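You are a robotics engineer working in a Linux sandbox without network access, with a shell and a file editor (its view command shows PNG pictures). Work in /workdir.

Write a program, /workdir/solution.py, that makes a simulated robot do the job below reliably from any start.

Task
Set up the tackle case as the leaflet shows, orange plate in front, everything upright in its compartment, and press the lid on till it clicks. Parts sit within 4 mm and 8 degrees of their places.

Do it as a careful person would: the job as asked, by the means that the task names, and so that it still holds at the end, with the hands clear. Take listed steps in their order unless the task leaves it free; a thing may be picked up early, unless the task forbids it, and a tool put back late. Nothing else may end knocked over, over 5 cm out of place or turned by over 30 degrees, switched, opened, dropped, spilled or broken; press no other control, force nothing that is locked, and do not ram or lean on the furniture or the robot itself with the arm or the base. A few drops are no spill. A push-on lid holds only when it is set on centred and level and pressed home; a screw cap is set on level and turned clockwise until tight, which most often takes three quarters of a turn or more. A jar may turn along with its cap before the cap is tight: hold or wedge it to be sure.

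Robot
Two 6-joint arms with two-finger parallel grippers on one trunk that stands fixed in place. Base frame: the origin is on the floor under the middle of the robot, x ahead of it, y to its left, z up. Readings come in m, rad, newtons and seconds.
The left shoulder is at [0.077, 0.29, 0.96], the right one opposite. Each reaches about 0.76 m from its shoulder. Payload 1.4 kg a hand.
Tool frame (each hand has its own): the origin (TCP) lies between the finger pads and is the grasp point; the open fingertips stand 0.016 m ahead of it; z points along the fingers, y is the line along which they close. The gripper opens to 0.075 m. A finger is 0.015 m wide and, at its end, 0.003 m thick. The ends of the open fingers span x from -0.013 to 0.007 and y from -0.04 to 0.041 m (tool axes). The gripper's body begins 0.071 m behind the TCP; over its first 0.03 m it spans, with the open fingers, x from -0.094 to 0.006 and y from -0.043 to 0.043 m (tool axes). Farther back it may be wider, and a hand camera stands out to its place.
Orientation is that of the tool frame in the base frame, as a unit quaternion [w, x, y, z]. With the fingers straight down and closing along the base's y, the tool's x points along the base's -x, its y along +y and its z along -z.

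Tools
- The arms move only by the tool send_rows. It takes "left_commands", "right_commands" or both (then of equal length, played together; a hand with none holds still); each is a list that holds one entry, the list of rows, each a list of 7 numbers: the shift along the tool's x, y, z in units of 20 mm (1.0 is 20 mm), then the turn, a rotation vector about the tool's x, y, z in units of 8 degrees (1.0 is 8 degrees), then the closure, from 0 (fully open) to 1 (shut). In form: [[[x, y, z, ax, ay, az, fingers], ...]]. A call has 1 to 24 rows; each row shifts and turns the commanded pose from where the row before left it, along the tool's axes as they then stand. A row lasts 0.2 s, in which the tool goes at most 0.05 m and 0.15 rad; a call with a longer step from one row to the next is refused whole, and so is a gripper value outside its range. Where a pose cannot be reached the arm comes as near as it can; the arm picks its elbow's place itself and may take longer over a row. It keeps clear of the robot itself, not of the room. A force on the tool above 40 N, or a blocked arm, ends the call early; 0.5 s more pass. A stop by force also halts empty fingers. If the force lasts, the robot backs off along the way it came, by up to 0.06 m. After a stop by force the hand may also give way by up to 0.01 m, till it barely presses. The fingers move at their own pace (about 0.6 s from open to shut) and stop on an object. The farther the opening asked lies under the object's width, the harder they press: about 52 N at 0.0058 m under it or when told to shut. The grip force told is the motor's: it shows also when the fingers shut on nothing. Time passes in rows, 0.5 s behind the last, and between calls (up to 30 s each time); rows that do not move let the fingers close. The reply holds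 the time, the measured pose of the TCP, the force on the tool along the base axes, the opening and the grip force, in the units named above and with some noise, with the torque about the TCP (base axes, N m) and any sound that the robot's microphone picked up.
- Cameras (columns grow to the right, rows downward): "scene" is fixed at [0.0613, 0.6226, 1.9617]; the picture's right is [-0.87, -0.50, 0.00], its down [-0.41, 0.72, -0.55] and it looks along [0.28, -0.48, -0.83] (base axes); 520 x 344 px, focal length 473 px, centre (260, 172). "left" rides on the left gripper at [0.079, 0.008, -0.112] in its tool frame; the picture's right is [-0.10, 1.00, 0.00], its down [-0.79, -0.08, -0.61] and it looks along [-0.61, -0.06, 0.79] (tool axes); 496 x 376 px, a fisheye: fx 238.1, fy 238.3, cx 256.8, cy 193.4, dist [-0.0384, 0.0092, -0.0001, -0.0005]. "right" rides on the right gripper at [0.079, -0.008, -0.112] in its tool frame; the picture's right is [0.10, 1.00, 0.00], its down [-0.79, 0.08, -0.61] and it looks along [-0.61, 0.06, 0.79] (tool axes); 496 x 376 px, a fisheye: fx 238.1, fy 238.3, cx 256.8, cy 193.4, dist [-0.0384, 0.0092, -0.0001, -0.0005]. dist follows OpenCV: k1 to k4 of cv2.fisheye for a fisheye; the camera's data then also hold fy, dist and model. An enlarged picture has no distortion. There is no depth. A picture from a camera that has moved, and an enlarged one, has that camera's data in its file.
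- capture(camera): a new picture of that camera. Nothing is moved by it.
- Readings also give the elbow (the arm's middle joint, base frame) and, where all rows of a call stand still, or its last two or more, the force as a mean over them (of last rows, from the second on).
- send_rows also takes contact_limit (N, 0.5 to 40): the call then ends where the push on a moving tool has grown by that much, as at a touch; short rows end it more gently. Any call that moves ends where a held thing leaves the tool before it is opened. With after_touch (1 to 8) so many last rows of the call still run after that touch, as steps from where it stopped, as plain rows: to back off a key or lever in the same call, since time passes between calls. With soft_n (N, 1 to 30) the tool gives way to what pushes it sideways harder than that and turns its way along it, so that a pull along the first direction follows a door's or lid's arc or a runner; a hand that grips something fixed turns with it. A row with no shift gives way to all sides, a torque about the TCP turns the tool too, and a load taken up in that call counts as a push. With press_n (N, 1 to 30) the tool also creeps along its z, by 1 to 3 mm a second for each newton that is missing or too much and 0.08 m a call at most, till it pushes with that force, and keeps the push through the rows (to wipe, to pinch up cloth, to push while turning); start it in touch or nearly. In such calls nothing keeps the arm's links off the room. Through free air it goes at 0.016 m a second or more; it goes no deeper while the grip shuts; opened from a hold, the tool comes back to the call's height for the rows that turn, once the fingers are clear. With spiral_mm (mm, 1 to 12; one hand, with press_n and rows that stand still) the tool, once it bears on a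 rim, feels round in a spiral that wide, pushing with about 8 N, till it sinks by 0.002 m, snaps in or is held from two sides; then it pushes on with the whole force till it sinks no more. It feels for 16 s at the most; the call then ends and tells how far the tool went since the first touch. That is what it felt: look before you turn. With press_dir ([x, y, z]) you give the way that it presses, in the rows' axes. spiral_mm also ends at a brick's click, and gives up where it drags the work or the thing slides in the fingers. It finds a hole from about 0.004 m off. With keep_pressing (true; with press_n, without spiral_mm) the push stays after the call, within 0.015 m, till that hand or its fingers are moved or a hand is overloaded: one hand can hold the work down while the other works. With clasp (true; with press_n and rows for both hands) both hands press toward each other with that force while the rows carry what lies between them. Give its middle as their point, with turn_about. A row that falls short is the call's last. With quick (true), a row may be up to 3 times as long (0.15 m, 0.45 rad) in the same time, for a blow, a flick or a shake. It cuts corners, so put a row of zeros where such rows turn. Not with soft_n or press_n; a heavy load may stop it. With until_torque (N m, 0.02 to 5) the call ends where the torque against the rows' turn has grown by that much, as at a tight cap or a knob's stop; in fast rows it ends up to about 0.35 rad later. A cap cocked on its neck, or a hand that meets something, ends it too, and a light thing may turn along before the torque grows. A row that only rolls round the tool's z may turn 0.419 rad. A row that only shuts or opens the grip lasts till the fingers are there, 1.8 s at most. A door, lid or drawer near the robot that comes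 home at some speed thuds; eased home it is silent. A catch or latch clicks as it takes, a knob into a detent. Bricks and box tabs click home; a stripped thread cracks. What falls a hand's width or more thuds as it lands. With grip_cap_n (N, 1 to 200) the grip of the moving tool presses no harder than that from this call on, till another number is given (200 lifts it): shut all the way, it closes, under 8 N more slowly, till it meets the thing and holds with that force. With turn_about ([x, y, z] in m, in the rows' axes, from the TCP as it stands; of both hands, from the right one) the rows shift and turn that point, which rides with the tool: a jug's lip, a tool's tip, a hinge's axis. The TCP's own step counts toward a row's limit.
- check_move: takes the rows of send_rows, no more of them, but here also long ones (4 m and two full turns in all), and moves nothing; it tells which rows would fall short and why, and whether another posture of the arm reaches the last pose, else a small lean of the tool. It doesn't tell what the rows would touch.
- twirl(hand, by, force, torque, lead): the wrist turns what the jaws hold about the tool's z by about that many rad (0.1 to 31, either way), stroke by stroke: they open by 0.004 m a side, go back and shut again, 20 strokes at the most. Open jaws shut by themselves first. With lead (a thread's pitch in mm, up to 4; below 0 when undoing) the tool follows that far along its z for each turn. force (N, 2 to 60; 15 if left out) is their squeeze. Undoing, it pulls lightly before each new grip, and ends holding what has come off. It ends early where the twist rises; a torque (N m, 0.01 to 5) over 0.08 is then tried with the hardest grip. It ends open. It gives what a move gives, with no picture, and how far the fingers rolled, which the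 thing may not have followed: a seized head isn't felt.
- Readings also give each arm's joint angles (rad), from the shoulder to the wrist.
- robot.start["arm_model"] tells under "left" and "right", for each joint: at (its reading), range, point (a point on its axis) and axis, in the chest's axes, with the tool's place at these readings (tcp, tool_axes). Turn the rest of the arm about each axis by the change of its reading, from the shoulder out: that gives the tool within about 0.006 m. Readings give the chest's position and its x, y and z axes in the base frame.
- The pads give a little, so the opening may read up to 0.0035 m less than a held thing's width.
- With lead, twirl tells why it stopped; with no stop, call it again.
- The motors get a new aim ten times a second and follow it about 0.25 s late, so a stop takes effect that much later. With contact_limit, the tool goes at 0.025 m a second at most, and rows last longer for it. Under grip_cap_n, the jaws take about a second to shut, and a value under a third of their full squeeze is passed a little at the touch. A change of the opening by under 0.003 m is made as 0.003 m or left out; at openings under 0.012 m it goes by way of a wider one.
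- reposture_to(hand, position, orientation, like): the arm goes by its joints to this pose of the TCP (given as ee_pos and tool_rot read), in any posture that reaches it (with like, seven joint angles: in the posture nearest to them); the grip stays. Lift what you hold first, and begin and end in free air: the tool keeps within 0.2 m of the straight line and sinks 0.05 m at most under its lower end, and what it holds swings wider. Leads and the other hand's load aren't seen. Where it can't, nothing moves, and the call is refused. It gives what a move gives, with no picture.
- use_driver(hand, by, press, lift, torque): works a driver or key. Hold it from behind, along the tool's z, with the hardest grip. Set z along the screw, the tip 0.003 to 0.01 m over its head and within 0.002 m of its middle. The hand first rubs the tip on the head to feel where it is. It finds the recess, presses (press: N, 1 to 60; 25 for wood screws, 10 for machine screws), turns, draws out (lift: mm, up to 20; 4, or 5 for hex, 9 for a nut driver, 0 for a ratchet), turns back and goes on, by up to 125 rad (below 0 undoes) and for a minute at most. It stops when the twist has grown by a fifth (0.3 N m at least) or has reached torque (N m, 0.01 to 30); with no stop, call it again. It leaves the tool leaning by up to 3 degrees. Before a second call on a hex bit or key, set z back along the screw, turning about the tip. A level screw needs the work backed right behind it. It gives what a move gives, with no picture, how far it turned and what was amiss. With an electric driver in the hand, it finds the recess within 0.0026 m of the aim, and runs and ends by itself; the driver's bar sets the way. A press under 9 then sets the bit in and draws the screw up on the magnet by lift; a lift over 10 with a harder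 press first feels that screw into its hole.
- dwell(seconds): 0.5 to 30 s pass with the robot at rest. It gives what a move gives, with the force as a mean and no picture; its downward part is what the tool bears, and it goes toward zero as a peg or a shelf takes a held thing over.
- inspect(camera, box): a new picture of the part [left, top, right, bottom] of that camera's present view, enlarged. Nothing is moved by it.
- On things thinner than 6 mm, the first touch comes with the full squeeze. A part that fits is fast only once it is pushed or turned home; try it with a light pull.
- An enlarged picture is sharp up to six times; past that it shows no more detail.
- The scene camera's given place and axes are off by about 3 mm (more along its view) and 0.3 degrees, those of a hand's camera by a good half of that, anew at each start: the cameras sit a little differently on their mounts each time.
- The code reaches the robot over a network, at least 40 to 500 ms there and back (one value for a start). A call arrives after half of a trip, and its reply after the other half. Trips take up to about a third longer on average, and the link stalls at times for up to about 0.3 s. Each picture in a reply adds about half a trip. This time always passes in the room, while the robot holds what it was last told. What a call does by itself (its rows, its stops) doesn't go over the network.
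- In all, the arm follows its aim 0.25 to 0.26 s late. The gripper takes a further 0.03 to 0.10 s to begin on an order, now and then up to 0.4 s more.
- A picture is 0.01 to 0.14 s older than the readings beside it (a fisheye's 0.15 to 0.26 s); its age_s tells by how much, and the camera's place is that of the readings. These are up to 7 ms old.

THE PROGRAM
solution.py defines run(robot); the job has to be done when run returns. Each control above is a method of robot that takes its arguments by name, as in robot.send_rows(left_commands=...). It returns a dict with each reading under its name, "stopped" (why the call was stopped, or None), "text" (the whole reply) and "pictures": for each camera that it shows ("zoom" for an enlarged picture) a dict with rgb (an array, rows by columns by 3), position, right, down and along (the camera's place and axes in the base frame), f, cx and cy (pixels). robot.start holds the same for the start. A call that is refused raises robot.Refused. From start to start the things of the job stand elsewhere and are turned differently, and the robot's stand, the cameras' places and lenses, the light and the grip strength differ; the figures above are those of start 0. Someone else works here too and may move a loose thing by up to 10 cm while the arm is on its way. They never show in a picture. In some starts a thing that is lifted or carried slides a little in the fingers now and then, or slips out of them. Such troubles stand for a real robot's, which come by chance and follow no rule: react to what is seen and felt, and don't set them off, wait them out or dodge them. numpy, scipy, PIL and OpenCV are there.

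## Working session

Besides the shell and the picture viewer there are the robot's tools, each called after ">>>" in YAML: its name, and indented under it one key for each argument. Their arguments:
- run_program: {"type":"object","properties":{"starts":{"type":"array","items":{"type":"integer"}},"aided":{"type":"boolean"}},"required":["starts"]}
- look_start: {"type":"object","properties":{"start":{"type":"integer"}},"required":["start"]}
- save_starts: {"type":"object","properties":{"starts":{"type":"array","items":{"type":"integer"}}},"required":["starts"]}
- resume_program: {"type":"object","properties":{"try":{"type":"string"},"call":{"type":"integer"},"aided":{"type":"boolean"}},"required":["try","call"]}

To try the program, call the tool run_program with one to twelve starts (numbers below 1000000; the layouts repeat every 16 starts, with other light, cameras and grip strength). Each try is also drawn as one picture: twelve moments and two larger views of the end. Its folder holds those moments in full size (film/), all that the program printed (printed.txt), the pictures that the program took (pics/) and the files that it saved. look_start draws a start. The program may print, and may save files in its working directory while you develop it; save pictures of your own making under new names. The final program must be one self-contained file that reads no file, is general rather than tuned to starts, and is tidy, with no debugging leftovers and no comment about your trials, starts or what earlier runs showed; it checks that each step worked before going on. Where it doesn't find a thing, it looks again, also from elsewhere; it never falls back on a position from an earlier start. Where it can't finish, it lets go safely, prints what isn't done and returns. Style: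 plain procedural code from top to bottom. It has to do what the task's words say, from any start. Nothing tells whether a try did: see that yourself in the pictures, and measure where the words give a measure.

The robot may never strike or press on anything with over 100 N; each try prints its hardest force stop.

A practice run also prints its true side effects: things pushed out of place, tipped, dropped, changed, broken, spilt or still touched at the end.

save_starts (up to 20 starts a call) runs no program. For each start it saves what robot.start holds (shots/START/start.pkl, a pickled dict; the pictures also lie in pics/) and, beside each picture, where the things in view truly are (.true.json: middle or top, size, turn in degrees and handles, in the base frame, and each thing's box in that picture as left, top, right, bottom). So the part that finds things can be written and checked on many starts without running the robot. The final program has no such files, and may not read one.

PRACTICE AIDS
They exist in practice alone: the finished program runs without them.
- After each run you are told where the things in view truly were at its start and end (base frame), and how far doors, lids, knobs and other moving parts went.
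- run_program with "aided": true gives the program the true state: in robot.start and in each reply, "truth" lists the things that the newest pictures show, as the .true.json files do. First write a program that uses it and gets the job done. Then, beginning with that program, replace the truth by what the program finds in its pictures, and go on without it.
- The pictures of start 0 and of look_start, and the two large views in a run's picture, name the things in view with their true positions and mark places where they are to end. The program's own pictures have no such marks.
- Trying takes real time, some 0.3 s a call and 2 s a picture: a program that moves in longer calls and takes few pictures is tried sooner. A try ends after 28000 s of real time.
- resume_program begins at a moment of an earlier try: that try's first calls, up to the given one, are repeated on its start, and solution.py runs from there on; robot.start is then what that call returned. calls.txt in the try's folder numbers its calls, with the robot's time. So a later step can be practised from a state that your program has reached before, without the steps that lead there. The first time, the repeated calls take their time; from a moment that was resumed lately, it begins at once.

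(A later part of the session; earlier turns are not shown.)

```bash
cd /workdir; cat src/a_base.py
```

```text
"""Sets up the tackle case as the leaflet shows and presses its lid on.

Lengths are in metres. The world frame is the robot's base frame, raised so that the table top is z = 0.
The case frame has x towards the back row (the orange plate is at -x) and y to the left.
"""
from types import SimpleNamespace

import cv2
import numpy as np
from scipy import ndimage, optimize
from scipy.spatial import ConvexHull
from scipy.spatial.transform import Rotation

DEG = np.pi / 180
inv = np.linalg.inv
norm = np.linalg.norm


class Unfinished(Exception):
    """A step could not be done."""


# ---------------------------------------------------------------- poses

def about(axis, angle):
    """Rotation matrices about a coordinate axis."""
    angle = np.asarray(angle, float)
    R = np.zeros(angle.shape + (3, 3))
    i, j = (axis + 1) % 3, (axis + 2) % 3
    R[..., axis, axis] = 1
    R[..., i, i] = R[..., j, j] = np.cos(angle)
    R[..., j, i], R[..., i, j] = np.sin(angle), -np.sin(angle)
    return R


def pose(point, R=np.eye(3)):
    point = np.asarray(point, float)
    T = np.zeros(np.broadcast_shapes(point.shape[:-1], R.shape[:-2]) + (4, 4))
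    T[..., :3, :3], T[..., :3, 3], T[..., 3, 3] = R, point, 1
    return T


def flat(x, y, yaw=0.0, z=0.0):
    """Pose of something that stands level."""
    return pose(np.stack(np.broadcast_arrays(x, y, z), -1), about(2, yaw))


def nudge(step):
    """Pose from a shift and a rotation vector."""
    step = np.array(step, float)
    return pose(step[..., :3], Rotation.from_rotvec(step[..., 3:]).as_matrix())


def offset(T):
    """Shift and rotation vector of a pose."""
    return np.concatenate([T[..., :3, 3], Rotation.from_matrix(T[..., :3, :3]).as_rotvec()], -1)


def gap(A, B):
    """Shift and turn from B to A, in world axes."""
    turn = Rotation.from_matrix(A[..., :3, :3] @ B[:3, :3].T).as_rotvec()
    return np.concatenate([A[..., :3, 3] - B[:3, 3], turn], -1)


def apply(T, points):
    return points @ np.swapaxes(T[..., :3, :3], -1, -2) + T[..., None, :3, 3]


def raised(T, height):
    return pose([0, 0, height]) @ T


def heading(T):
    return np.arctan2(T[..., 1, 0], T[..., 0, 0])


def wrap(angle, period=2 * np.pi):
    return (angle + period / 2) % period - period / 2


def attitude(yaw, lean, tip=0.0):
    """Tool axes: the fingers point down, lean towards yaw and close across it."""
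    return about(2, yaw) @ about(0, tip) @ about(1, np.pi - np.asarray(lean))


def grid(*axes):
    return np.stack(np.meshgrid(*axes, indexing="ij"), -1).reshape(-1, len(axes))


# ---------------------------------------------------------------- arms

JOINTS = [0, 1, 3, 4, 5, 6]
JOINT_ZERO = np.array([0, 0, 0, 0, np.pi / 2, 0])
JOINT_LOW = np.array([-1.6, -1.0, 0.34, -1.41, -1.35, -1.93])
JOINT_HIGH = np.array([1.6, 1.9, 2.8, 1.41, 1.35, 1.93])
FRICTION_LAG = np.array([0.003, 0.013, 0.008, 0.007, 0.007, 0.006])
FULL_OPENING = 0.075
TABLE_GUESS = 0.74
BACKLASH = np.array([0.0027, 0.0002, 0.0009, 0.001, 0.0003, 0.0011])
TYPICAL_SAG = np.array([0.025, 0.019, 0.031])

# Why an arm is not where it is read: joint offsets, sag, the stand of its base, the seat of its camera, and
# a rest that wanders with the posture. One Kalman filter holds these for both arms, and the case's x, y, yaw.
OFFSETS, SAG, STAND, MOUNT, WANDER = slice(0, 6), slice(6, 9), slice(9, 15), slice(15, 21), slice(21, 27)
ERROR_SPREAD = 0.001 * np.array([9, 11, 9, 45, 22, 40, 8, 8, 8, 14, 3, 1, 3, 9, 0.1,
                                 1.1, 1.1, 2.8, 2.2, 2.2, 2.2, 0.6, 0.6, 0.6, 1.2, 1.2, 1.2])
CASE_STATE = slice(54, 57)


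def read_pose(reply, hand):
    turn = Rotation.from_quat(np.roll(reply[hand + "_tool_rot"], -1))
    return pose(reply[hand + "_ee_pos"], turn.as_matrix())


def camera_pose(picture):
    axes = np.stack([picture["right"], picture["down"], picture["along"]], 1)
    return pose(picture["position"], Rotation.from_matrix(axes).as_matrix())


def make_arm(start, hand):
    """Link lengths and camera mount of one arm, from the robot's own description."""
    model = start["arm_model"][hand]
    side = 1 if hand == "left" else -1
    sign = np.array([-side, 1, 1, 1, -side, -side])
    point = np.array(model["point"])[JOINTS]
    at = (np.array(model["at"])[JOINTS] - JOINT_ZERO) * sign
    axis = np.array(model["axis"][5])
    wrist = point[4] + axis * ((point[5] - point[4]) @ axis)
    bones = np.diff([point[1], point[2], point[3], wrist], axis=0)
    links = norm(bones, axis=1)
    mount = inv(read_pose(start, hand)) @ camera_pose(start["pictures"][hand])
    return SimpleNamespace(
        hand=hand, side=side, sign=sign, links=links, mount=mount,
        base=np.r_[point[0, :2], point[1, 2]] + start["chest position"], jut=norm(point[1, :2] - point[0, :2]),
        crook=at[2] - np.arccos(bones[0] @ bones[1] / links[0] / links[1]),
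        tcp=np.array(model["tool_axes"]) @ (model["tcp"] - wrist), lens=start["pictures"][hand],
        errors=np.arange(27) + 27 * (side < 0), lag=np.array([-FRICTION_LAG, FRICTION_LAG]),
        q=at, aim=at, way=np.ones(6), closure=0.0, width=FULL_OPENING, in_step=False, held=None, cast=0, post=None)


def link_angles(arm, q):
    return np.cumsum(q[..., 1:4], -1) - [0, arm.crook, 0]


def forward(arm, q):
    """Tool pose at joint angles q."""
    angles = link_angles(arm, q)
    out, up = arm.jut + np.sin(angles) @ arm.links, np.cos(angles) @ arm.links
    R = about(2, q[..., 0]) @ about(1, angles[..., 2]) @ about(0, q[..., 4]) @ about(2, q[..., 5])
    wrist = arm.base + np.stack([out * np.cos(q[..., 0]), out * np.sin(q[..., 0]), up], -1)
    return pose(wrist + R @ arm.tcp, R)


def inverse(arm, T):
    """Joint angles for tool poses T; beyond reach, the elbow is straight."""
    wrist = T[..., :3, 3] - T[..., :3, :3] @ arm.tcp - arm.base
    azimuth = np.arctan2(wrist[..., 1], wrist[..., 0])
    M = about(2, -azimuth) @ T[..., :3, :3]
    pitch = np.arctan2(M[..., 0, 2], M[..., 2, 2]) % (2 * np.pi)
    upper, fore, last = arm.links
    out = np.hypot(wrist[..., 0], wrist[..., 1]) - arm.jut - last * np.sin(pitch)
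    up = wrist[..., 2] - last * np.cos(pitch)
    bend = np.arccos(np.clip((out ** 2 + up ** 2 - upper ** 2 - fore ** 2) / (2 * upper * fore), -1, 1))
    shoulder = np.arctan2(out, up) - np.arctan2(fore * np.sin(bend), upper + fore * np.cos(bend))
    elbow = bend + arm.crook
    return np.stack([azimuth, shoulder, elbow, pitch - shoulder - elbow,
                     -np.arcsin(np.clip(M[..., 1, 2], -1, 1)), np.arctan2(M[..., 1, 0], M[..., 1, 1])], -1)


def joint_error(arm, q, way, errors):
    """True minus read joint angles, after moving that way."""
    levers = np.sin(link_angles(arm, q)) * (arm.links + [0, 0, 0.056]) @ np.tri(3)
    return errors[..., OFFSETS] + ((TYPICAL_SAG + errors[..., SAG]) * levers) @ np.eye(6)[1:4] - BACKLASH * way


def stand(arm, errors):
    return pose(arm.base) @ nudge(errors[..., STAND]) @ pose(-arm.base)


def tool_pose(w, arm, state=None):
    """Where the tool truly is."""
    errors = (w.state if state is None else state)[..., arm.errors]
    return stand(arm, errors) @ forward(arm, arm.q + joint_error(arm, arm.q, arm.way, errors)) @ nudge(errors[..., WANDER])


def eye_pose(w, arm, state=None):
    """Where the hand's camera truly is."""
    errors = (w.state if state is None else state)[..., arm.errors]
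    return tool_pose(w, arm, state) @ arm.mount @ nudge(errors[..., MOUNT])


def joints_for(w, arm, T, way=0):
    """Joint readings at which the tool truly is at T."""
    errors = w.state[arm.errors]
    q = inverse(arm, inv(stand(arm, errors)) @ T @ inv(nudge(errors[WANDER])))
    return q - joint_error(arm, q - errors[OFFSETS], way, errors)


def case_pose(w, state=None):
    return flat(*np.moveaxis((w.state if state is None else state)[..., CASE_STATE], -1, 0))


def loosen_case(w, shift, turn):
    """Admits that the case may have moved by about that much."""
    w.spread[CASE_STATE, CASE_STATE] += np.diag([shift, shift, turn]) ** 2


def correct(w, misses, noise):
    """Kalman update that brings misses(state) towards zero; misses takes a stack of states."""
    state = w.state
    for _ in range(3):
        miss, H = slopes(misses, state)
        gain = w.spread @ H.T @ inv(H @ w.spread @ H.T + noise)
        state = w.state - gain @ (miss + H @ (w.state - state))
    keep = np.eye(len(state)) - gain @ H
    w.state, w.spread = state, keep @ w.spread @ keep.T + gain @ noise @ gain.T


def slopes(function, x):
    values = function(np.vstack([x, x + 1e-6 * np.eye(len(x))]))
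    return values[0], (values[1:] - values[0]).T / 1e-6


def note_posture(w, arm, q, tool):
    """Takes joint readings, refined by the finer reading of the tool's pose."""
    miss, J = slopes(lambda q: gap(forward(arm, q), tool) * np.repeat([1, 0.25], 3), q)
    q = q - np.linalg.solve(J.T @ J + 0.0003 * np.eye(6), J.T @ miss)
    keep, wander = np.exp(-norm(q - arm.q) / 1.5), arm.errors[WANDER]
    w.state[wander] *= keep
    w.spread[wander] *= keep
    w.spread[:, wander] *= keep
    w.spread[wander, wander] += (1 - keep ** 2) * ERROR_SPREAD[WANDER] ** 2
    arm.q = q


def take_readings(w, reply):
    for arm in w.arms:
        q = (np.array(reply[arm.hand + "_joint angles"])[JOINTS] - JOINT_ZERO) * arm.sign
        note_posture(w, arm, q, read_pose(reply, arm.hand))
        arm.width = reply[arm.hand + "_gripper_width"]


def begin(robot):
    arms = [make_arm(robot.start, hand) for hand in ("left", "right")]
    w = SimpleNamespace(robot=robot, arms=arms, random=np.random.default_rng(0), things=[], rack=[], places=leaflet(),
                        state=np.zeros(57), spread=np.diag(np.r_[ERROR_SPREAD, ERROR_SPREAD, 0.1, 0.1, 1]) ** 2)
    heights = [arm.errors[STAND][2] for arm in arms]
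    w.state[heights] = -TABLE_GUESS
    w.spread[np.ix_(heights, heights)] += 0.003 ** 2
    take_readings(w, robot.start)
    return w


# ---------------------------------------------------------------- motion

def send(w, arm, aims, rest=1, **options):
    """Commands the arm through joint aims, then rests some rows. Tells whether it ran to the end."""
    rows, T = [], forward(arm, arm.aim)
    for aim in np.clip(aims, JOINT_LOW, JOINT_HIGH):
        step = gap(forward(arm, aim), T)
        stride = np.clip(0.25 * (min(aim[2], arm.aim[2]) - arm.crook), 0.04, 0.125)
        count = int(max(norm(step[:3]) / 0.042, norm(step[3:]) / 0.125, abs(aim[2] - arm.aim[2]) / stride)) + 1
        for U in forward(arm, np.linspace(arm.aim, aim, count + 1)[1:]):
            rows.append([*(offset(inv(T) @ U) / np.repeat([0.02, 8 * DEG], 3)), arm.closure])
            T = U
        arm.aim = aim
    rows += [[0] * 6 + [arm.closure]] * rest
    for part in np.array_split(np.array(rows, float), (len(rows) + 23) // 24):
        reply = w.robot.send_rows(**{arm.hand + "_commands": [part.tolist()]}, **options)
        take_readings(w, reply)
        if reply["stopped"]:
            for each in w.arms:
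                each.aim, each.in_step = each.q, False
            return False
    return True


def glide(w, arm, *targets, pace=0.03, free=True, **options):
    """Moves the tool in straight lines through true poses, aiming past each joint's friction.

    A move in free air also teaches how far each joint lags behind its aim.
    """
    aims, start, last = [], arm.q, arm.q
    for T in targets:
        way = np.where(np.abs(joints_for(w, arm, T, arm.way) - start) > 0.001,
                       np.sign(joints_for(w, arm, T, arm.way) - start), arm.way)
        goal = np.clip(joints_for(w, arm, T, way), JOINT_LOW, JOINT_HIGH)
        A, B = forward(arm, start), forward(arm, goal)
        length = max(norm(B[:3, 3] - A[:3, 3]), 0.3 * np.abs(goal - start).max())
        share = np.sin(np.linspace(0, np.pi / 2, int(1.4 * length / pace) + 3)[1:])[:, None]
        path = forward(arm, start + share * (goal - start))
        path[:, :3, 3] = A[:3, 3] + share * (B - A)[:3, 3]
        for q in inverse(arm, path):
            moves = np.abs(q - last) > 0.001
            arm.way, last = np.where(moves, np.sign(q - last), arm.way), np.where(moves, q, last)
            aims.append(q + np.where(arm.way > 0, arm.lag[1], arm.lag[0]))
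        start = goal
    before = arm.q
    done = send(w, arm, aims, **options)
    if done and free:
        sides = (arm.way > 0).astype(int), np.arange(6)
        change = np.clip(arm.aim - arm.q - arm.lag[sides], -0.01, 0.01)
        arm.lag[sides] += np.where(np.abs(arm.q - before) > 0.002, 0.6, 0.3) * change
    return done


def get_in_step(w, arm):
    """Rows are relative, so after a stop the command is pinned to a known pose again. Needs free air."""
    if not arm.in_step:
        arm.aim = np.clip(arm.q, JOINT_LOW + 0.05, JOINT_HIGH - 0.05)
        T = forward(arm, arm.aim)
        like = np.insert(arm.aim * arm.sign + JOINT_ZERO, 2, 0)
        turn = np.roll(Rotation.from_matrix(T[:3, :3]).as_quat(), 1)
        take_readings(w, w.robot.reposture_to(hand=arm.hand, position=T[:3, 3].tolist(),
                                              orientation=turn.tolist(), like=like.tolist()))
        arm.in_step = True


def set_opening(w, arm, width):
    arm.closure = float(np.clip(1 - width / FULL_OPENING, 0, 1))
    send(w, arm, [arm.aim], rest=1)


def squeeze(w, arm, force):
    """Shuts the fingers with that force and returns the opening."""
    arm.closure = 1.0
    send(w, arm, [arm.aim], rest=3, grip_cap_n=force)
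    return arm.width
```

```bash
cd /workdir; cat src/b_cam.py
```

```text
# ---------------------------------------------------------------- shapes

def block(x, y, z):
    return grid(x, y, z).astype(float)


def turned(*profile):
    """Points of a round body, from (radius, height) pairs."""
    return np.array([[r * np.cos(a), r * np.sin(a), z] for r, z in profile for a in np.arange(0, 360, 15) * DEG])


def mirrored(heights, *profile):
    """Points of a prism that is symmetric about x, from (x, half width) pairs."""
    return np.array([[x, side * y, z] for x, y in profile for side in (-1, 1) for z in heights])


def footprint(half, z=0.001):
    """Points spread over a level box."""
    return grid(*[np.linspace(-h, h, int(2 * h / 0.012) + 2) for h in half], [z])


def hand_parts(width):
    """The hand as convex point sets in the tool frame: two lower fingers, two upper ones, body, camera."""
    lower = [(0.006, 0.016, 0.003), (-0.005, 0.016, 0.003), (0.007, -0.024, 0.010), (-0.045, -0.024, 0.010)]
    upper = lower[2:] + [(-0.094, -0.05, 0.022), (-0.094, -0.071, 0.022), (0.007, -0.071, 0.022)]
    parts = [np.array([[x, side * (width / 2 + y), z] for x, z, thick in profile for y in (0, thick)])
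             for profile in (lower, upper) for side in (-1, 1)]
    camera = [(0.101, -0.123), (0.088, -0.106), (0.084, -0.136), (0.0, -0.11), (0.0, -0.15)]
    return parts + [block([-0.094, 0.007], [-0.045, 0.045], [-0.17, -0.068]),
                    np.array([[x, y, z] for x, z in camera for y in (-0.02, 0.02)])]


RIM, WALL, ROW, SLOT_PITCH = 0.042, 0.0029, 0.0601, 0.0685
CASE_HALF = np.array([0.0916, 0.14])


def rim_points():
    """Points along the top of the case's walls, the walls' directions there, and each point's wall."""
    long_walls = grid(ROW * np.arange(-1.5, 2), np.linspace(-0.132, 0.132, 45))
    across = grid(ROW * np.arange(-1, 2), np.linspace(-0.024, 0.024, 11)).sum(1)
    ends = grid([WALL / 2 - CASE_HALF[1], CASE_HALF[1] - WALL / 2], across)[:, ::-1]
    wall = np.repeat(np.arange(6), [45] * 4 + [33] * 2)
    return np.c_[np.vstack([long_walls, ends]), np.full(len(wall), RIM)], np.eye(3)[(wall < 4) * 1], wall


# ---------------------------------------------------------------- pictures

WOOD = np.array([5.13, 4.92, 4.57])


def pixels(lens, points):
    """Pixels of points in the camera's frame."""
    sideways, depth = points[..., :2], points[..., 2:]
    if lens.get("model") != "fisheye":
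        return [lens["cx"], lens["cy"]] + lens["f"] * sideways / np.maximum(depth, 1e-3)
    radius = norm(sideways, axis=-1, keepdims=True) + 1e-12
    angle = np.minimum(np.arctan2(radius, depth), 1.6)
    angle = angle * np.polyval([*lens["dist"][::-1], 1], angle ** 2)
    return [lens["cx"], lens["cy"]] + sideways / radius * angle * [lens["f"], lens["fy"]]


def project(view, points):
    return pixels(view.lens, apply(inv(view.pose), points))


def on_level(view, uv, height):
    """Where the rays through pixels meet a level plane."""
    lens = view.lens
    plane = (uv - [lens["cx"], lens["cy"]]) / [lens["f"], lens.get("fy", lens["f"])]
    if lens.get("model") == "fisheye":
        radius = angle = norm(plane, axis=-1, keepdims=True) + 1e-12
        for _ in range(4):
            angle = radius / np.polyval([*lens["dist"][::-1], 1], angle ** 2)
        plane = plane / radius * np.tan(np.minimum(angle, 1.5))
    rays = np.concatenate([plane, np.ones_like(plane[..., :1])], -1) @ view.pose[:3, :3].T
    return view.pose[:3, 3] + rays * (height - view.pose[2, 3]) / np.minimum(rays[..., 2:], -1e-3)


def sample(image, uv):
    uv = (uv - 0.5).astype(np.float32)
    return cv2.remap(image, uv[..., 0], uv[..., 1], cv2.INTER_LINEAR, borderMode=cv2.BORDER_REPLICATE)


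def cover(view, parts, margin=0):
    """Mask of the picture that convex point sets hide."""
    mask = np.zeros(view.rgb.shape[:2], np.uint8)
    for part in parts:
        edges = np.linspace(part[:, None], part[None], 5).reshape(-1, 3) if len(part) < 20 else part
        corners = np.clip(project(view, edges), -3000, 3000).astype(np.int32)
        cv2.fillConvexPoly(mask, cv2.convexHull(corners), 1)
    return cv2.dilate(mask, np.ones((2 * margin + 1,) * 2, np.uint8))


def snap(w, arm, target=None, radius=0.05):
    """A picture from a hand's camera; with a target point, an enlarged one of that radius around it."""
    if target is None:
        picture = w.robot.capture(camera=arm.hand)["pictures"][arm.hand]
    else:
        seen = apply(inv(eye_pose(w, arm)), target[None])[0]
        half = min(arm.lens["f"] * radius / norm(seen), 150)
        middle = np.clip(pixels(arm.lens, seen), half, np.array(arm.lens["rgb"].shape[1::-1]) - half)
        box = [int(v) for v in (*(middle - half), *(middle + half))]
        picture = w.robot.inspect(camera=arm.hand, box=box)["pictures"]["zoom"]
    note_posture(w, arm, arm.q, camera_pose(picture) @ inv(arm.mount))
    view = SimpleNamespace(arm=arm, lens=picture, rgb=picture["rgb"], pose=eye_pose(w, arm), tints={})
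    view.log = np.log(cv2.GaussianBlur(view.rgb.astype(np.float32), (0, 0), 0.6) + 4) - np.float32(arm.cast)
    in_the_way = []
    for each in w.arms:
        parts = hand_parts(each.width)[:5 if each is arm else 6]
        if each.held and target is None:
            parts += [apply(each.held.pose, shape) for _, shape in each.held.sort.parts]
        parts = [apply(tool_pose(w, each), part) for part in parts]
        in_the_way += [part for part in parts if each is arm or apply(inv(view.pose), part)[:, 2].min() > 0.02]
    view.blind = cover(view, in_the_way, int(picture["f"] / 100))
    if target is None:
        v, u = np.indices(view.blind.shape)
        view.blind[np.hypot(u - picture["cx"], v - picture["cy"]) > 1.01 * picture["f"]] = 1
    view.blind[:2] = view.blind[-2:] = view.blind[:, :2] = view.blind[:, -2:] = 1
    return view


def tint(view, colour):
    """By how much each pixel passes as that colour; below zero it does not."""
    if colour not in view.tints:
        red, green, blue = np.moveaxis(view.log, 2, 0)
        a, b = red - green, blue - green
        margins = {
            "red": lambda: [a - 0.68, b + 0.5],
            "pink": lambda: [2 * (a - 0.32), 0.78 - a, 2 * (b + 0.13), 2 * (0.3 - b), red - 4.4],
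            "purple": lambda: [2 * (a - 0.06), b - 0.2],
            "blue": lambda: [2 * (-0.08 - a), b - 0.2],
            "teal": lambda: [-0.25 - a, b + 0.28, 0.28 - b],
            "green": lambda: [-0.17 - a, -0.27 - b],
            "yellow": lambda: [-0.62 - b, 2 * (0.29 - 0.22 * b - a), a + 0.1],
            "orange": lambda: [2 * (a - 0.5), 2 * (a - 0.29 + 0.22 * b), -0.5 - b],
            "black": lambda: [4.45 - red, 2 * (0.33 - a), 2 * (a + 0.2), 2 * (0.24 - b)],
            "grey": lambda: [0.33 - np.abs(a - b), 0.25 - np.abs(a), red - 4.0],
            "wood": lambda: [a - 0.12, 0.34 - a, -0.22 - b, b + 0.6, red - 4.5],
        }
        view.tints[colour] = np.min(margins[colour](), 0)
    return view.tints[colour]


def balance(w, arm):
    """Finds a camera's colour cast from the wooden table under it."""
    view = snap(w, arm)
    uv = project(view, grid(np.arange(0.38, 0.75, 0.01), np.arange(-0.55, 0.55, 0.01), [0]))[:, None]
    colours = sample(view.log, uv)[sample(view.blind, uv) == 0]
    arm.cast = np.median(colours[colours[:, 0] - colours[:, 2] > 0.3], 0) - WOOD


def seat_camera(w, arm, views):
    """Finds how the camera sits on the hand, from where the open fingertips show in several pictures."""
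    light = np.exp(np.median([view.log[..., 0] for view in views], 0))
    tips = np.array([[0.0052, side * (arm.width / 2 + 0.0018), 0.015] for side in (-1, 1)])
    found = []
    for u, v in pixels(arm.lens, apply(inv(arm.mount), tips)).astype(int) - 12:
        window = light[v:v + 24, u:u + 24]
        dark, bright = np.percentile(window, 5), np.median(window[:4])
        finger = np.clip(2 * (bright - window) / max(bright - dark, 1) - 0.5, 0, 1)
        labels = ndimage.label(finger > 0.1)[0]
        finger *= labels == labels[-1, finger[-1].argmax()]
        rows = finger.sum(1) + 1e-6
        tip = finger * np.clip((14 - np.cumsum(rows)) / rows + 1, 0, 1)[:, None] + 1e-9
        found.append(np.array(ndimage.center_of_mass(tip))[::-1] + [u + 0.5, v + 0.5])

    def misses(state):
        seen = apply(inv(arm.mount @ nudge(state[:, arm.errors[MOUNT]])), tips)
        return (pixels(arm.lens, seen) - found).reshape(-1, 4)

    if np.abs(misses(w.state[None])).max() < 9:
        correct(w, misses, 0.3 ** 2 * np.eye(4))


# ---------------------------------------------------------------- the case as a calibration target

def rim_profiles(view, grey, T, reach):
    """Looks across each visible rim point for a bright stripe, with the case at T in the camera's frame.

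    Returns the steps across (pixels), the stripe's strength there, how a nudge of the case moves each
    point across, and each point's wall.
    """
    points, along, wall = rim_points()
    uv = pixels(view.lens, apply(T, points))
    rates = np.stack([pixels(view.lens, apply(T, points + 1e-5 * e)) - uv for e in np.eye(3)], 1) / 1e-5
    normal = (rates * along[..., None]).sum(1)[:, ::-1] * [-1, 1]
    normal /= norm(normal, axis=1, keepdims=True) + 1e-9
    rates = (rates * normal[:, None]).sum(2)
    half = np.maximum(np.abs((rates[:, :2] * along[:, 1::-1]).sum(1)) * WALL / 2, 0.7)[:, None]
    steps = np.arange(-reach, reach + 0.01, 0.25 if reach < 4 else 0.5)
    rise, fall = [sample(grey, uv[:, None] + normal[:, None] * (steps + side * (half - 0.7))[..., None])
                  - sample(grey, uv[:, None] + normal[:, None] * (steps + side * (half + 0.7))[..., None])
                  for side in (-1, 1)]
    seen = (sample(view.blind, uv[:, None])[:, 0] == 0) & (apply(T, points)[:, 2] > 0.02)
    return steps, rise[seen], fall[seen], np.c_[rates, np.cross(points, rates)][seen], wall[seen]


def fit_rim(w, view, T, spread):
    """Fits the rim of the case to a picture, from pose T in the camera's frame with that covariance.

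    Returns the pose, its information matrix, and the share of each wall that agrees (nan: not in view).
    """
    grey = cv2.GaussianBlur(np.log(view.rgb[..., 1:].mean(2, dtype=np.float32) + 10), (0, 0), 0.6)
    root, J = np.linalg.cholesky(spread), rim_profiles(view, grey, T, 1)[3]
    if len(J) < 40:
        return T, np.zeros((6, 6)), np.full(6, np.nan)
    reach = int(np.clip(2.5 * np.percentile(norm(J @ root, axis=1), 80), 5, 60))
    steps, rise, fall, J, _ = rim_profiles(view, grey, T, reach)
    stripe = np.clip(rise + fall + np.minimum(rise, fall), 0, 0.3)
    guesses = w.random.normal(size=(3000, 6))
    for stage in range(9):
        blurred = ndimage.gaussian_filter1d(stripe, max(reach / 2 * 0.62 ** stage, 0.8), axis=1)
        blurred[:, [0, -1]] = 0
        index = np.clip(np.rint(2 * (guesses @ (J @ root).T + reach)).astype(int), 0, len(steps) - 1)
        score = blurred[np.arange(len(J)), index].mean(1) * np.exp(-0.01 * (guesses ** 2).sum(1))
        best = guesses[np.argsort(-score)[:40]]
        a, b, c = best[w.random.integers(0, 40, (3, 600))]
        guesses = np.vstack([best, a + 0.6 * (b - c) + w.random.normal(size=a.shape) * 0.1 * 0.6 ** stage])
    prior, start, T = inv(spread), T, T @ nudge(root @ best[0])
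    for reach in (3.5, 2.5, 2, 1.5, 1.5):
        steps, rise, fall, J, wall = rim_profiles(view, grey, T, reach)
        peak = np.clip((rise + fall).argmax(1), 1, len(steps) - 2)
        left, top, right = np.take_along_axis(rise + fall, peak[:, None] + [-1, 0, 1], 1).T
        miss = steps[peak] + np.clip((left - right) / np.minimum(left - 2 * top + right, -1e-9), -2, 2) / 8
        trust = np.clip(top / 0.15, 0, 1) ** 2 * (np.abs(steps[peak]) < reach - 0.3)
        step = np.zeros(6)
        for _ in range(5):
            weight = 4 * trust / (1 + ((miss - J @ step) / 0.4) ** 2)
            information = J.T @ (J * weight[:, None])
            step = np.linalg.solve(information + prior, J.T @ (weight * miss) - prior @ offset(inv(start) @ T))
        T = T @ nudge(step)
    agrees = (np.abs(miss - J @ step) < 0.7) & (trust > 0.2)
    return T, information, np.array([agrees[wall == k].mean() if (wall == k).sum() > 9 else np.nan for k in range(6)])


def case_misses(w, arm, T):
    """How far the case lies from pose T in the camera's frame, as a function of the filter's state."""
    return lambda state: offset(inv(eye_pose(w, arm, state) @ T) @ case_pose(w, state))


def rim_holds(shares):
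    """Whether a fit is borne out by enough walls to pin the case down."""
    seen = ~np.isnan(shares)
    return seen[:4].sum() > 1 and seen[4:].any() and shares[seen].min() > 0.25 and shares[seen].mean() > 0.65


def absorb(w, view, T, information):
    """Corrects the arm's errors and the case's place from the case's pose T in the camera's frame."""
    noise = 1.5 * inv(information + np.eye(6)) + np.diag(np.repeat([0.0001, 0.0003], 3)) ** 2
    miss, H = slopes(case_misses(w, view.arm, T), w.state)
    if miss @ np.linalg.solve(H @ w.spread @ H.T + noise, miss) > 40:
        loosen_case(w, 0.01, 0.05)
    correct(w, case_misses(w, view.arm, T), noise)
    view.pose = eye_pose(w, view.arm)


def track_case(w, view):
    """Looks for the case where it is expected. Tells whether it is there."""
    T = inv(view.pose) @ case_pose(w)
    H = slopes(case_misses(w, view.arm, T), w.state)[1]
    spread = 2 * H @ w.spread @ H.T + np.diag(np.repeat([0.0015, 0.003], 3)) ** 2
    T, information, shares = fit_rim(w, view, T, spread)
    if rim_holds(shares):
        absorb(w, view, T, information)
    return rim_holds(shares)


def spot_case(w, view):
    """Looks for the case anywhere in a picture: a grey oblong with the right rim. Tells whether it is there."""
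    cell = 0.006
    xs, ys = np.arange(0.2, 0.95, cell), np.arange(-0.6, 0.6, cell)
    uv = project(view, grid(xs, ys, [0.03]).reshape(len(xs), len(ys), 3))
    grey = np.where(sample(view.blind, uv) > 0, 0, np.where(sample(tint(view, "grey"), uv) > 0, 1, -1))
    span, yaws, scores = np.arange(-32, 33) * cell, w.state[CASE_STATE][2] + np.arange(-90, 90, 7.5) * DEG, []
    for yaw in yaws:
        beyond = (np.abs(grid(span, span) @ about(2, yaw)[:2, :2]) - CASE_HALF - 0.005).max(1)
        pattern = np.select([beyond < 0, beyond < 0.03], [1.0, -1.0]).reshape(65, 65)
        scores.append(cv2.filter2D(grey.astype(np.float32), -1, pattern, borderType=cv2.BORDER_CONSTANT))
    scores, fits = np.array(scores), []
    for _ in range(3):
        k, i, j = np.unravel_index(scores.argmax(), scores.shape)
        scores[:, max(i - 20, 0):i + 20, max(j - 20, 0):j + 20] = -np.inf
        for along in (0, -0.02, 0.02):
            guess = inv(view.pose) @ flat(xs[i], ys[j], yaws[k]) @ pose([along, 0, 0])
            fits.append(fit_rim(w, view, guess, np.diag([0.01, 0.012, 0.01, 0.04, 0.04, 0.07]) ** 2))
        good = [fit for fit in fits if rim_holds(fit[2]) and np.sum(fit[2] > 0.5) >= 5]
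        if good:
            T, information, _ = max(good, key=lambda fit: np.nansum(fit[2]))
            w.state[CASE_STATE] = *(view.pose @ T)[:2, 3], heading(view.pose @ T)
            loosen_case(w, 0.1, 1)
            absorb(w, view, T, information)
            return True
    return False
```

```bash
cd /workdir; cat src/c_things.py
```

```text
# ---------------------------------------------------------------- things

POT = turned((0.0185, 0), (0.0195, 0.017), (0.0195, 0.024))
SPOOL = turned((0.023, 0.017), (0.023, 0.019))
BOBBER = turned((0.0135, 0.012), (0.0135, 0.021), (0.005, 0.028))
WEIGHT = turned((0.009, 0), (0.0122, 0.004), (0.013, 0.009), (0.011, 0.016), (0.005, 0.025))
LURE = mirrored((0, 0.014), (-0.023, 0.0038), (-0.002, 0.01), (0.0195, 0.011), (0.035, 0.005), (0.0385, 0.0015))
TAIL = mirrored((0, 0.005), (-0.0385, 0.0096), (-0.023, 0.0034))
DIVIDER = np.vstack([block([-0.027, 0.027], [-0.001, 0.001], [0]), block([-0.0285, 0.0285], [-0.001, 0.001], [0.003, 0.036])])
RACKED_DIVIDER = block([-0.0285, 0.0285], [-0.001, 0.001], [0.012, 0.036])
HANDLE = block([-0.0402, 0.0402], [-0.0068, 0.0068], [0.0125, 0.0345])
RACK_FLOOR, CASE_FLOOR = 0.008, 0.0035
LID_HALF, LID_TOP = np.array([0.1432, 0.0949]), 0.012


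def kind(name, parts, half, height, grip_height, symmetry=0.0, level=0.0):
    """A sort of thing: its coloured convex parts, half its footprint, its height, where it is gripped, the
    turn after which it looks the same (0 if round), and the height at which it stands before it is packed."""
    return SimpleNamespace(name=name, parts=parts, half=np.broadcast_to(half, 2), height=height,
                           grip_height=grip_height, symmetry=symmetry, level=level)


KINDS = {each.name: each for each in (
    kind("gold lure", [("yellow", LURE), ("red", TAIL)], (0.0385, 0.011), 0.016, 0.013, 2 * np.pi),
    kind("teal lure", [("teal", LURE), ("red", TAIL)], (0.0385, 0.011), 0.016, 0.013, 2 * np.pi),
    kind("green pot", [("green", POT)], 0.0195, 0.024, 0.017),
    kind("black pot", [("black", POT)], 0.0195, 0.024, 0.017),
    kind("spool", [("blue", SPOOL)], 0.023, 0.019, 0.014),
    kind("red bobber", [("red", BOBBER)], 0.0135, 0.035, 0.016),
    kind("yellow bobber", [("yellow", BOBBER)], 0.0135, 0.035, 0.016),
    kind("pink weight", [("pink", WEIGHT)], 0.013, 0.03, 0.013),
    kind("purple weight", [("purple", WEIGHT)], 0.013, 0.03, 0.013),
    kind("divider", [("orange", DIVIDER)], (0.0285, 0.001), 0.036, 0.028, np.pi, RACK_FLOOR),
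    kind("lid", [("orange", HANDLE)], (0.0405, 0.007), 0.035, 0.026, np.pi))}
DIVIDERS, LID = KINDS["divider"], KINDS["lid"]


def place(name, x, y, yaw=0.0, z=CASE_FLOOR):
    """A place in the case, and whether its part is there."""
    return SimpleNamespace(sort=KINDS[name], pose=flat(x, y, yaw, z), filled=False)


def leaflet():
    """The places that the leaflet shows, in its order."""
    outer, inner = 0.1033, 0.0343
    return [place("divider", ROW, 0), place("divider", 0, SLOT_PITCH), place("divider", 0, -SLOT_PITCH),
            place("divider", -ROW, SLOT_PITCH), place("divider", -ROW, 0), place("divider", -ROW, -SLOT_PITCH),
            place("gold lure", ROW, 0.069, -np.pi / 2), place("teal lure", ROW, -0.069, -np.pi / 2),
            place("green pot", 0, outer), place("spool", 0, 0.032),
            place("spool", 0, -0.032), place("black pot", 0, -outer),
            place("red bobber", -ROW, outer), place("yellow bobber", -ROW, inner),
            place("pink weight", -ROW, -inner), place("purple weight", -ROW, -outer),
            place("lid", 0, 0, np.pi / 2, RIM + 0.002 - LID_TOP)]


def silhouette(view, points):
    """The corners of a convex point set that make its outline in a picture, in order."""
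    seen = apply(inv(view.pose), points)
    plane = (seen[:, :2] / np.maximum(seen[:, 2:], 1e-3)).astype(np.float32)
    return points[cv2.convexHull(plane, returnPoints=False)[:, 0]]


def outline(view, points):
    """Points spread along a silhouette, their pixels, and the outward normals there."""
    ring = silhouette(view, points)
    sides = np.roll(ring, -1, 0) - ring
    lengths = norm(project(view, ring + sides) - project(view, ring), axis=1)
    counts = np.ceil(lengths / max(lengths.sum() / 70, 1) + 1e-6).astype(int)
    side = np.repeat(np.arange(len(ring)), counts)
    points = ring[side] + sides[side] * np.concatenate([(np.arange(n) + 0.5) / n for n in counts])[:, None]
    uv = project(view, points)
    normal = (project(view, points + 0.01 * sides[side]) - uv)[:, ::-1] * [1, -1]
    return points, uv, normal / (norm(normal, axis=1, keepdims=True) + 1e-12)


def behind_wall(w, view, points):
    """Which points the walls and dividers of the case hide from the camera."""
    eye, points = apply(inv(case_pose(w)), view.pose[None, :3, 3])[0], apply(inv(case_pose(w)), points)
    at_rim = points + (eye - points) * np.clip((RIM - points[:, 2:]) / max(eye[2] - points[:, 2].min(), 1e-3), 0, 1)
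    cells = [np.where((np.abs(p[:, :2]) < CASE_HALF).all(1), 10 + np.rint(p[:, 0] / ROW), 0) for p in (points, at_rim)]
    return cells[0] != cells[1]


def edge_misses(w, view, parts, T, reach):
    """Looks across the outline of a thing at pose T for the place where its colour ends.

    Returns the misses (pixels), how much each counts, how a nudge of the thing
    moves each point, and the share of the outline that is in view.
    """
    found, steps = [], np.linspace(-reach, reach, 33)
    for colour, shape in parts:
        points, uv, normal = outline(view, apply(T, shape))
        seen = (sample(view.blind, uv[:, None])[:, 0] == 0) & ~behind_wall(w, view, points)
        others = [apply(T, other) for _, other in parts if other is not shape]
        if others:
            seen &= sample(cover(view, others, 1), uv[:, None])[:, 0] == 0
        rates = np.stack([((project(view, points + 1e-5 * e) - uv) * normal).sum(1) for e in T[:3, :3].T], 1) / 1e-5
        inner, outer = [np.tanh(4 * sample(tint(view, colour), uv[:, None] + normal[:, None] * (steps + shift)[:, None]))
                        for shift in np.array([-1, 1]) * max(reach / 12, 1)]
        drop = np.where(sample(view.blind, uv[:, None] + normal[:, None] * steps[:, None]) > 0, 0, inner - outer)
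        peak = np.argmax(drop * (1 - 0.5 * (steps / reach) ** 2), 1)
        weight = np.maximum(drop, 0) ** 2 * (np.abs(steps - steps[peak][:, None]) <= max(reach / 12, 1)) + 1e-9
        trust = np.clip(drop[np.arange(len(uv)), peak] / 0.5, 0, 1) ** 2
        found.append(np.c_[weight @ steps / weight.sum(1), trust, rates, np.cross(apply(inv(T), points), rates), seen])
    found = np.vstack(found)
    seen = found[:, -1] > 0
    return found[seen, 0], found[seen, 1], found[seen, 2:8], seen.mean()


def fit_outline(w, view, parts, T, spread):
    """Fits a thing's coloured parts to a picture, from pose T with that spread (shifts and turns, its own axes).

    Returns the pose, the share of the visible outline that agrees, and the share that is in view.
    """
    scale = view.lens["f"] / norm(T[:3, 3] - view.pose[:3, 3])
    first = float(np.clip(2.5 * scale * max(spread[:3]), 4, 60))
    prior, start = np.diag(1 / (np.array(spread) + 1e-5) ** 2), T
    for reach in np.geomspace(first, max(2.0, 0.0012 * scale), 5):
        miss, trust, J, in_view = edge_misses(w, view, parts, T, reach)
        step = np.zeros(6)
        for _ in range(4):
            weight = trust / (1 + ((miss - J @ step) / (0.3 * reach)) ** 2) / (0.5 * reach) ** 2
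            step = np.linalg.solve(J.T @ (J * weight[:, None]) + prior, J.T @ (weight * miss) - prior @ offset(inv(start) @ T))
        T = T @ nudge(step)
    agrees = (np.abs(miss - J @ step) < 0.8 + 0.0003 * scale) & (trust > 0.2)
    return T, agrees.sum() / max(len(agrees), 1), in_view


def blob_shape(moments):
    """Middle and covariance of a patch of pixels."""
    area = moments["m00"] + 1e-9
    spread = np.array([[moments["mu20"], moments["mu11"]], [moments["mu11"], moments["mu02"]]]) / area
    return np.array([moments["m10"], moments["m01"]]) / area, spread + 0.5 * np.eye(2)


def guess_poses(view, sort, shape, middle, spread, level):
    """Poses of a thing whose main part, of that shape, would make such a patch; the likeliest first."""
    point = on_level(view, middle, level + (shape[:, 2].min() + shape[:, 2].max()) / 2)
    guesses = []
    for yaw in np.arange(0, sort.symmetry or 0.01, 7.5 * DEG):
        T = flat(*(point - about(2, yaw) @ shape.mean(0))[:2], yaw, level)
        model = blob_shape(cv2.moments(project(view, silhouette(view, apply(T, shape))).astype(np.float32)))
        guesses.append((norm(np.log(np.linalg.eigvals(inv(model[1]) @ spread).real)), yaw, T))
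    guesses.sort(key=lambda guess: guess[0])
    opposite = [guess for guess in guesses if abs(wrap(guess[1] - guesses[0][1])) > 150 * DEG]
    return [T for unlike, _, T in guesses[:1] + opposite[:1] if unlike < 1.2]


def filled(w, view, parts, T):
    """The least share of a part's visible inside that has the part's colour."""
    shares = []
    for colour, shape in parts:
        ring = outline(view, apply(T, shape))[0]
        inside = np.linspace(ring, ring.mean(0), 6)[1:-1].reshape(-1, 3)
        uv = project(view, inside)[:, None]
        seen = (sample(view.blind, uv)[:, 0] == 0) & ~behind_wall(w, view, inside)
        shares.append(np.mean(sample(tint(view, colour), uv)[seen] > 0) if seen.any() else 0.5)
    return min(shares[0], 0.4 + min(shares))


def in_case(w, T, margin=0.0):
    return bool((np.abs((inv(case_pose(w)) @ T)[:2, 3]) < CASE_HALF + margin).all())


def within(sort, T, point, margin):
    return bool((np.abs(apply(inv(T), point[None])[0, :2]) < sort.half + margin).all())


def share_of(view, colour, points):
    """The share of the visible points that has a colour; nan if most are hidden."""
    uv = project(view, points)[:, None]
    seen = sample(view.blind, uv) == 0
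    return np.mean(sample(tint(view, colour), uv)[seen] > 0) if seen.mean() > 0.5 else np.nan


def near_enough(view, point):
    return norm(point - view.pose[:3, 3]) < 2.6 * view.pose[2, 3] + 0.05


def spot(w, view, sort):
    """Sightings of things of a sort that stand on the table or in the case."""
    parts = [("orange", RACKED_DIVIDER)] if sort is DIVIDERS else sort.parts
    colour, shape = parts[0]
    mask = ((tint(view, colour) > 0) & (view.blind == 0)).astype(np.uint8)
    _, labels, boxes, _ = cv2.connectedComponentsWithStats(mask)
    found = []
    for label in np.flatnonzero(boxes[1:, 4] > 20) + 1:
        hull = cv2.convexHull(np.argwhere(labels == label)[:, ::-1].astype(np.float32) + 0.5)
        middle, spread = blob_shape(cv2.moments(hull))
        point = on_level(view, middle, 0.015)
        if not (0.24 < point[0] < 0.86 and abs(point[1]) < 0.8 and near_enough(view, point)):
            continue
        if colour == "orange" and in_case(w, pose(point), 0.025):
            continue
        for T in guess_poses(view, sort, shape, middle, spread, CASE_FLOOR if in_case(w, pose(point)) else sort.level):
            T, agrees, in_view = fit_outline(w, view, parts, T, standing(sort, 0.003))
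            fill = filled(w, view, parts, T)
            if agrees > 0.6 and in_view > 0.45 and fill > 0.55:
                doubt = norm(point - view.pose[:3, 3]) ** 2 / (view.pose[2, 3] * (agrees * in_view) ** 2)
                found.append(SimpleNamespace(sort=sort, pose=T, doubt=doubt, merit=agrees * fill * len(sort.parts)))
    return found


def standing(sort, shift):
    """The spread of a thing that stands level, within about that much of where it is expected."""
    return [shift, shift, 0.001, 0, 0, 30 * shift * (sort.symmetry > 0)]


def overlap(a, b):
    return within(a.sort, a.pose, b.pose[:3, 3], 0.008) or within(b.sort, b.pose, a.pose[:3, 3], 0.008)


def notice(w, view):
    """Brings the list of loose things up to date with a picture."""
    w.things = [thing for thing in w.things if not (near_enough(view, thing.pose[:3, 3]) and share_of(
        view, "wood", apply(thing.pose, footprint(0.6 * thing.sort.half, thing.sort.height / 3))) > 0.8)]
    settled = [SimpleNamespace(sort=each.sort, pose=case_pose(w) @ each.pose) for each in w.places if each.filled]
    sorts = [sort for sort in KINDS.values() if any(each.sort is sort and not each.filled for each in w.places)]
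    for seen in sorted((seen for sort in sorts for seen in spot(w, view, sort)), key=lambda seen: -seen.merit):
        if any(overlap(seen, other) for other in settled):
            continue
        settled.append(seen)
        known = [thing for thing in w.things if overlap(seen, thing)]
        if not known:
            w.things.append(seen)
        elif seen.doubt < known[0].doubt and (seen.sort is known[0].sort or seen.merit > known[0].merit):
            vars(known[0]).update(vars(seen))
    for thing in w.things:
        if thing.sort is DIVIDERS and not any(within(DIVIDERS, T, thing.pose[:3, 3], 0.018) for T in w.rack):
            w.rack.append(thing.pose)
```

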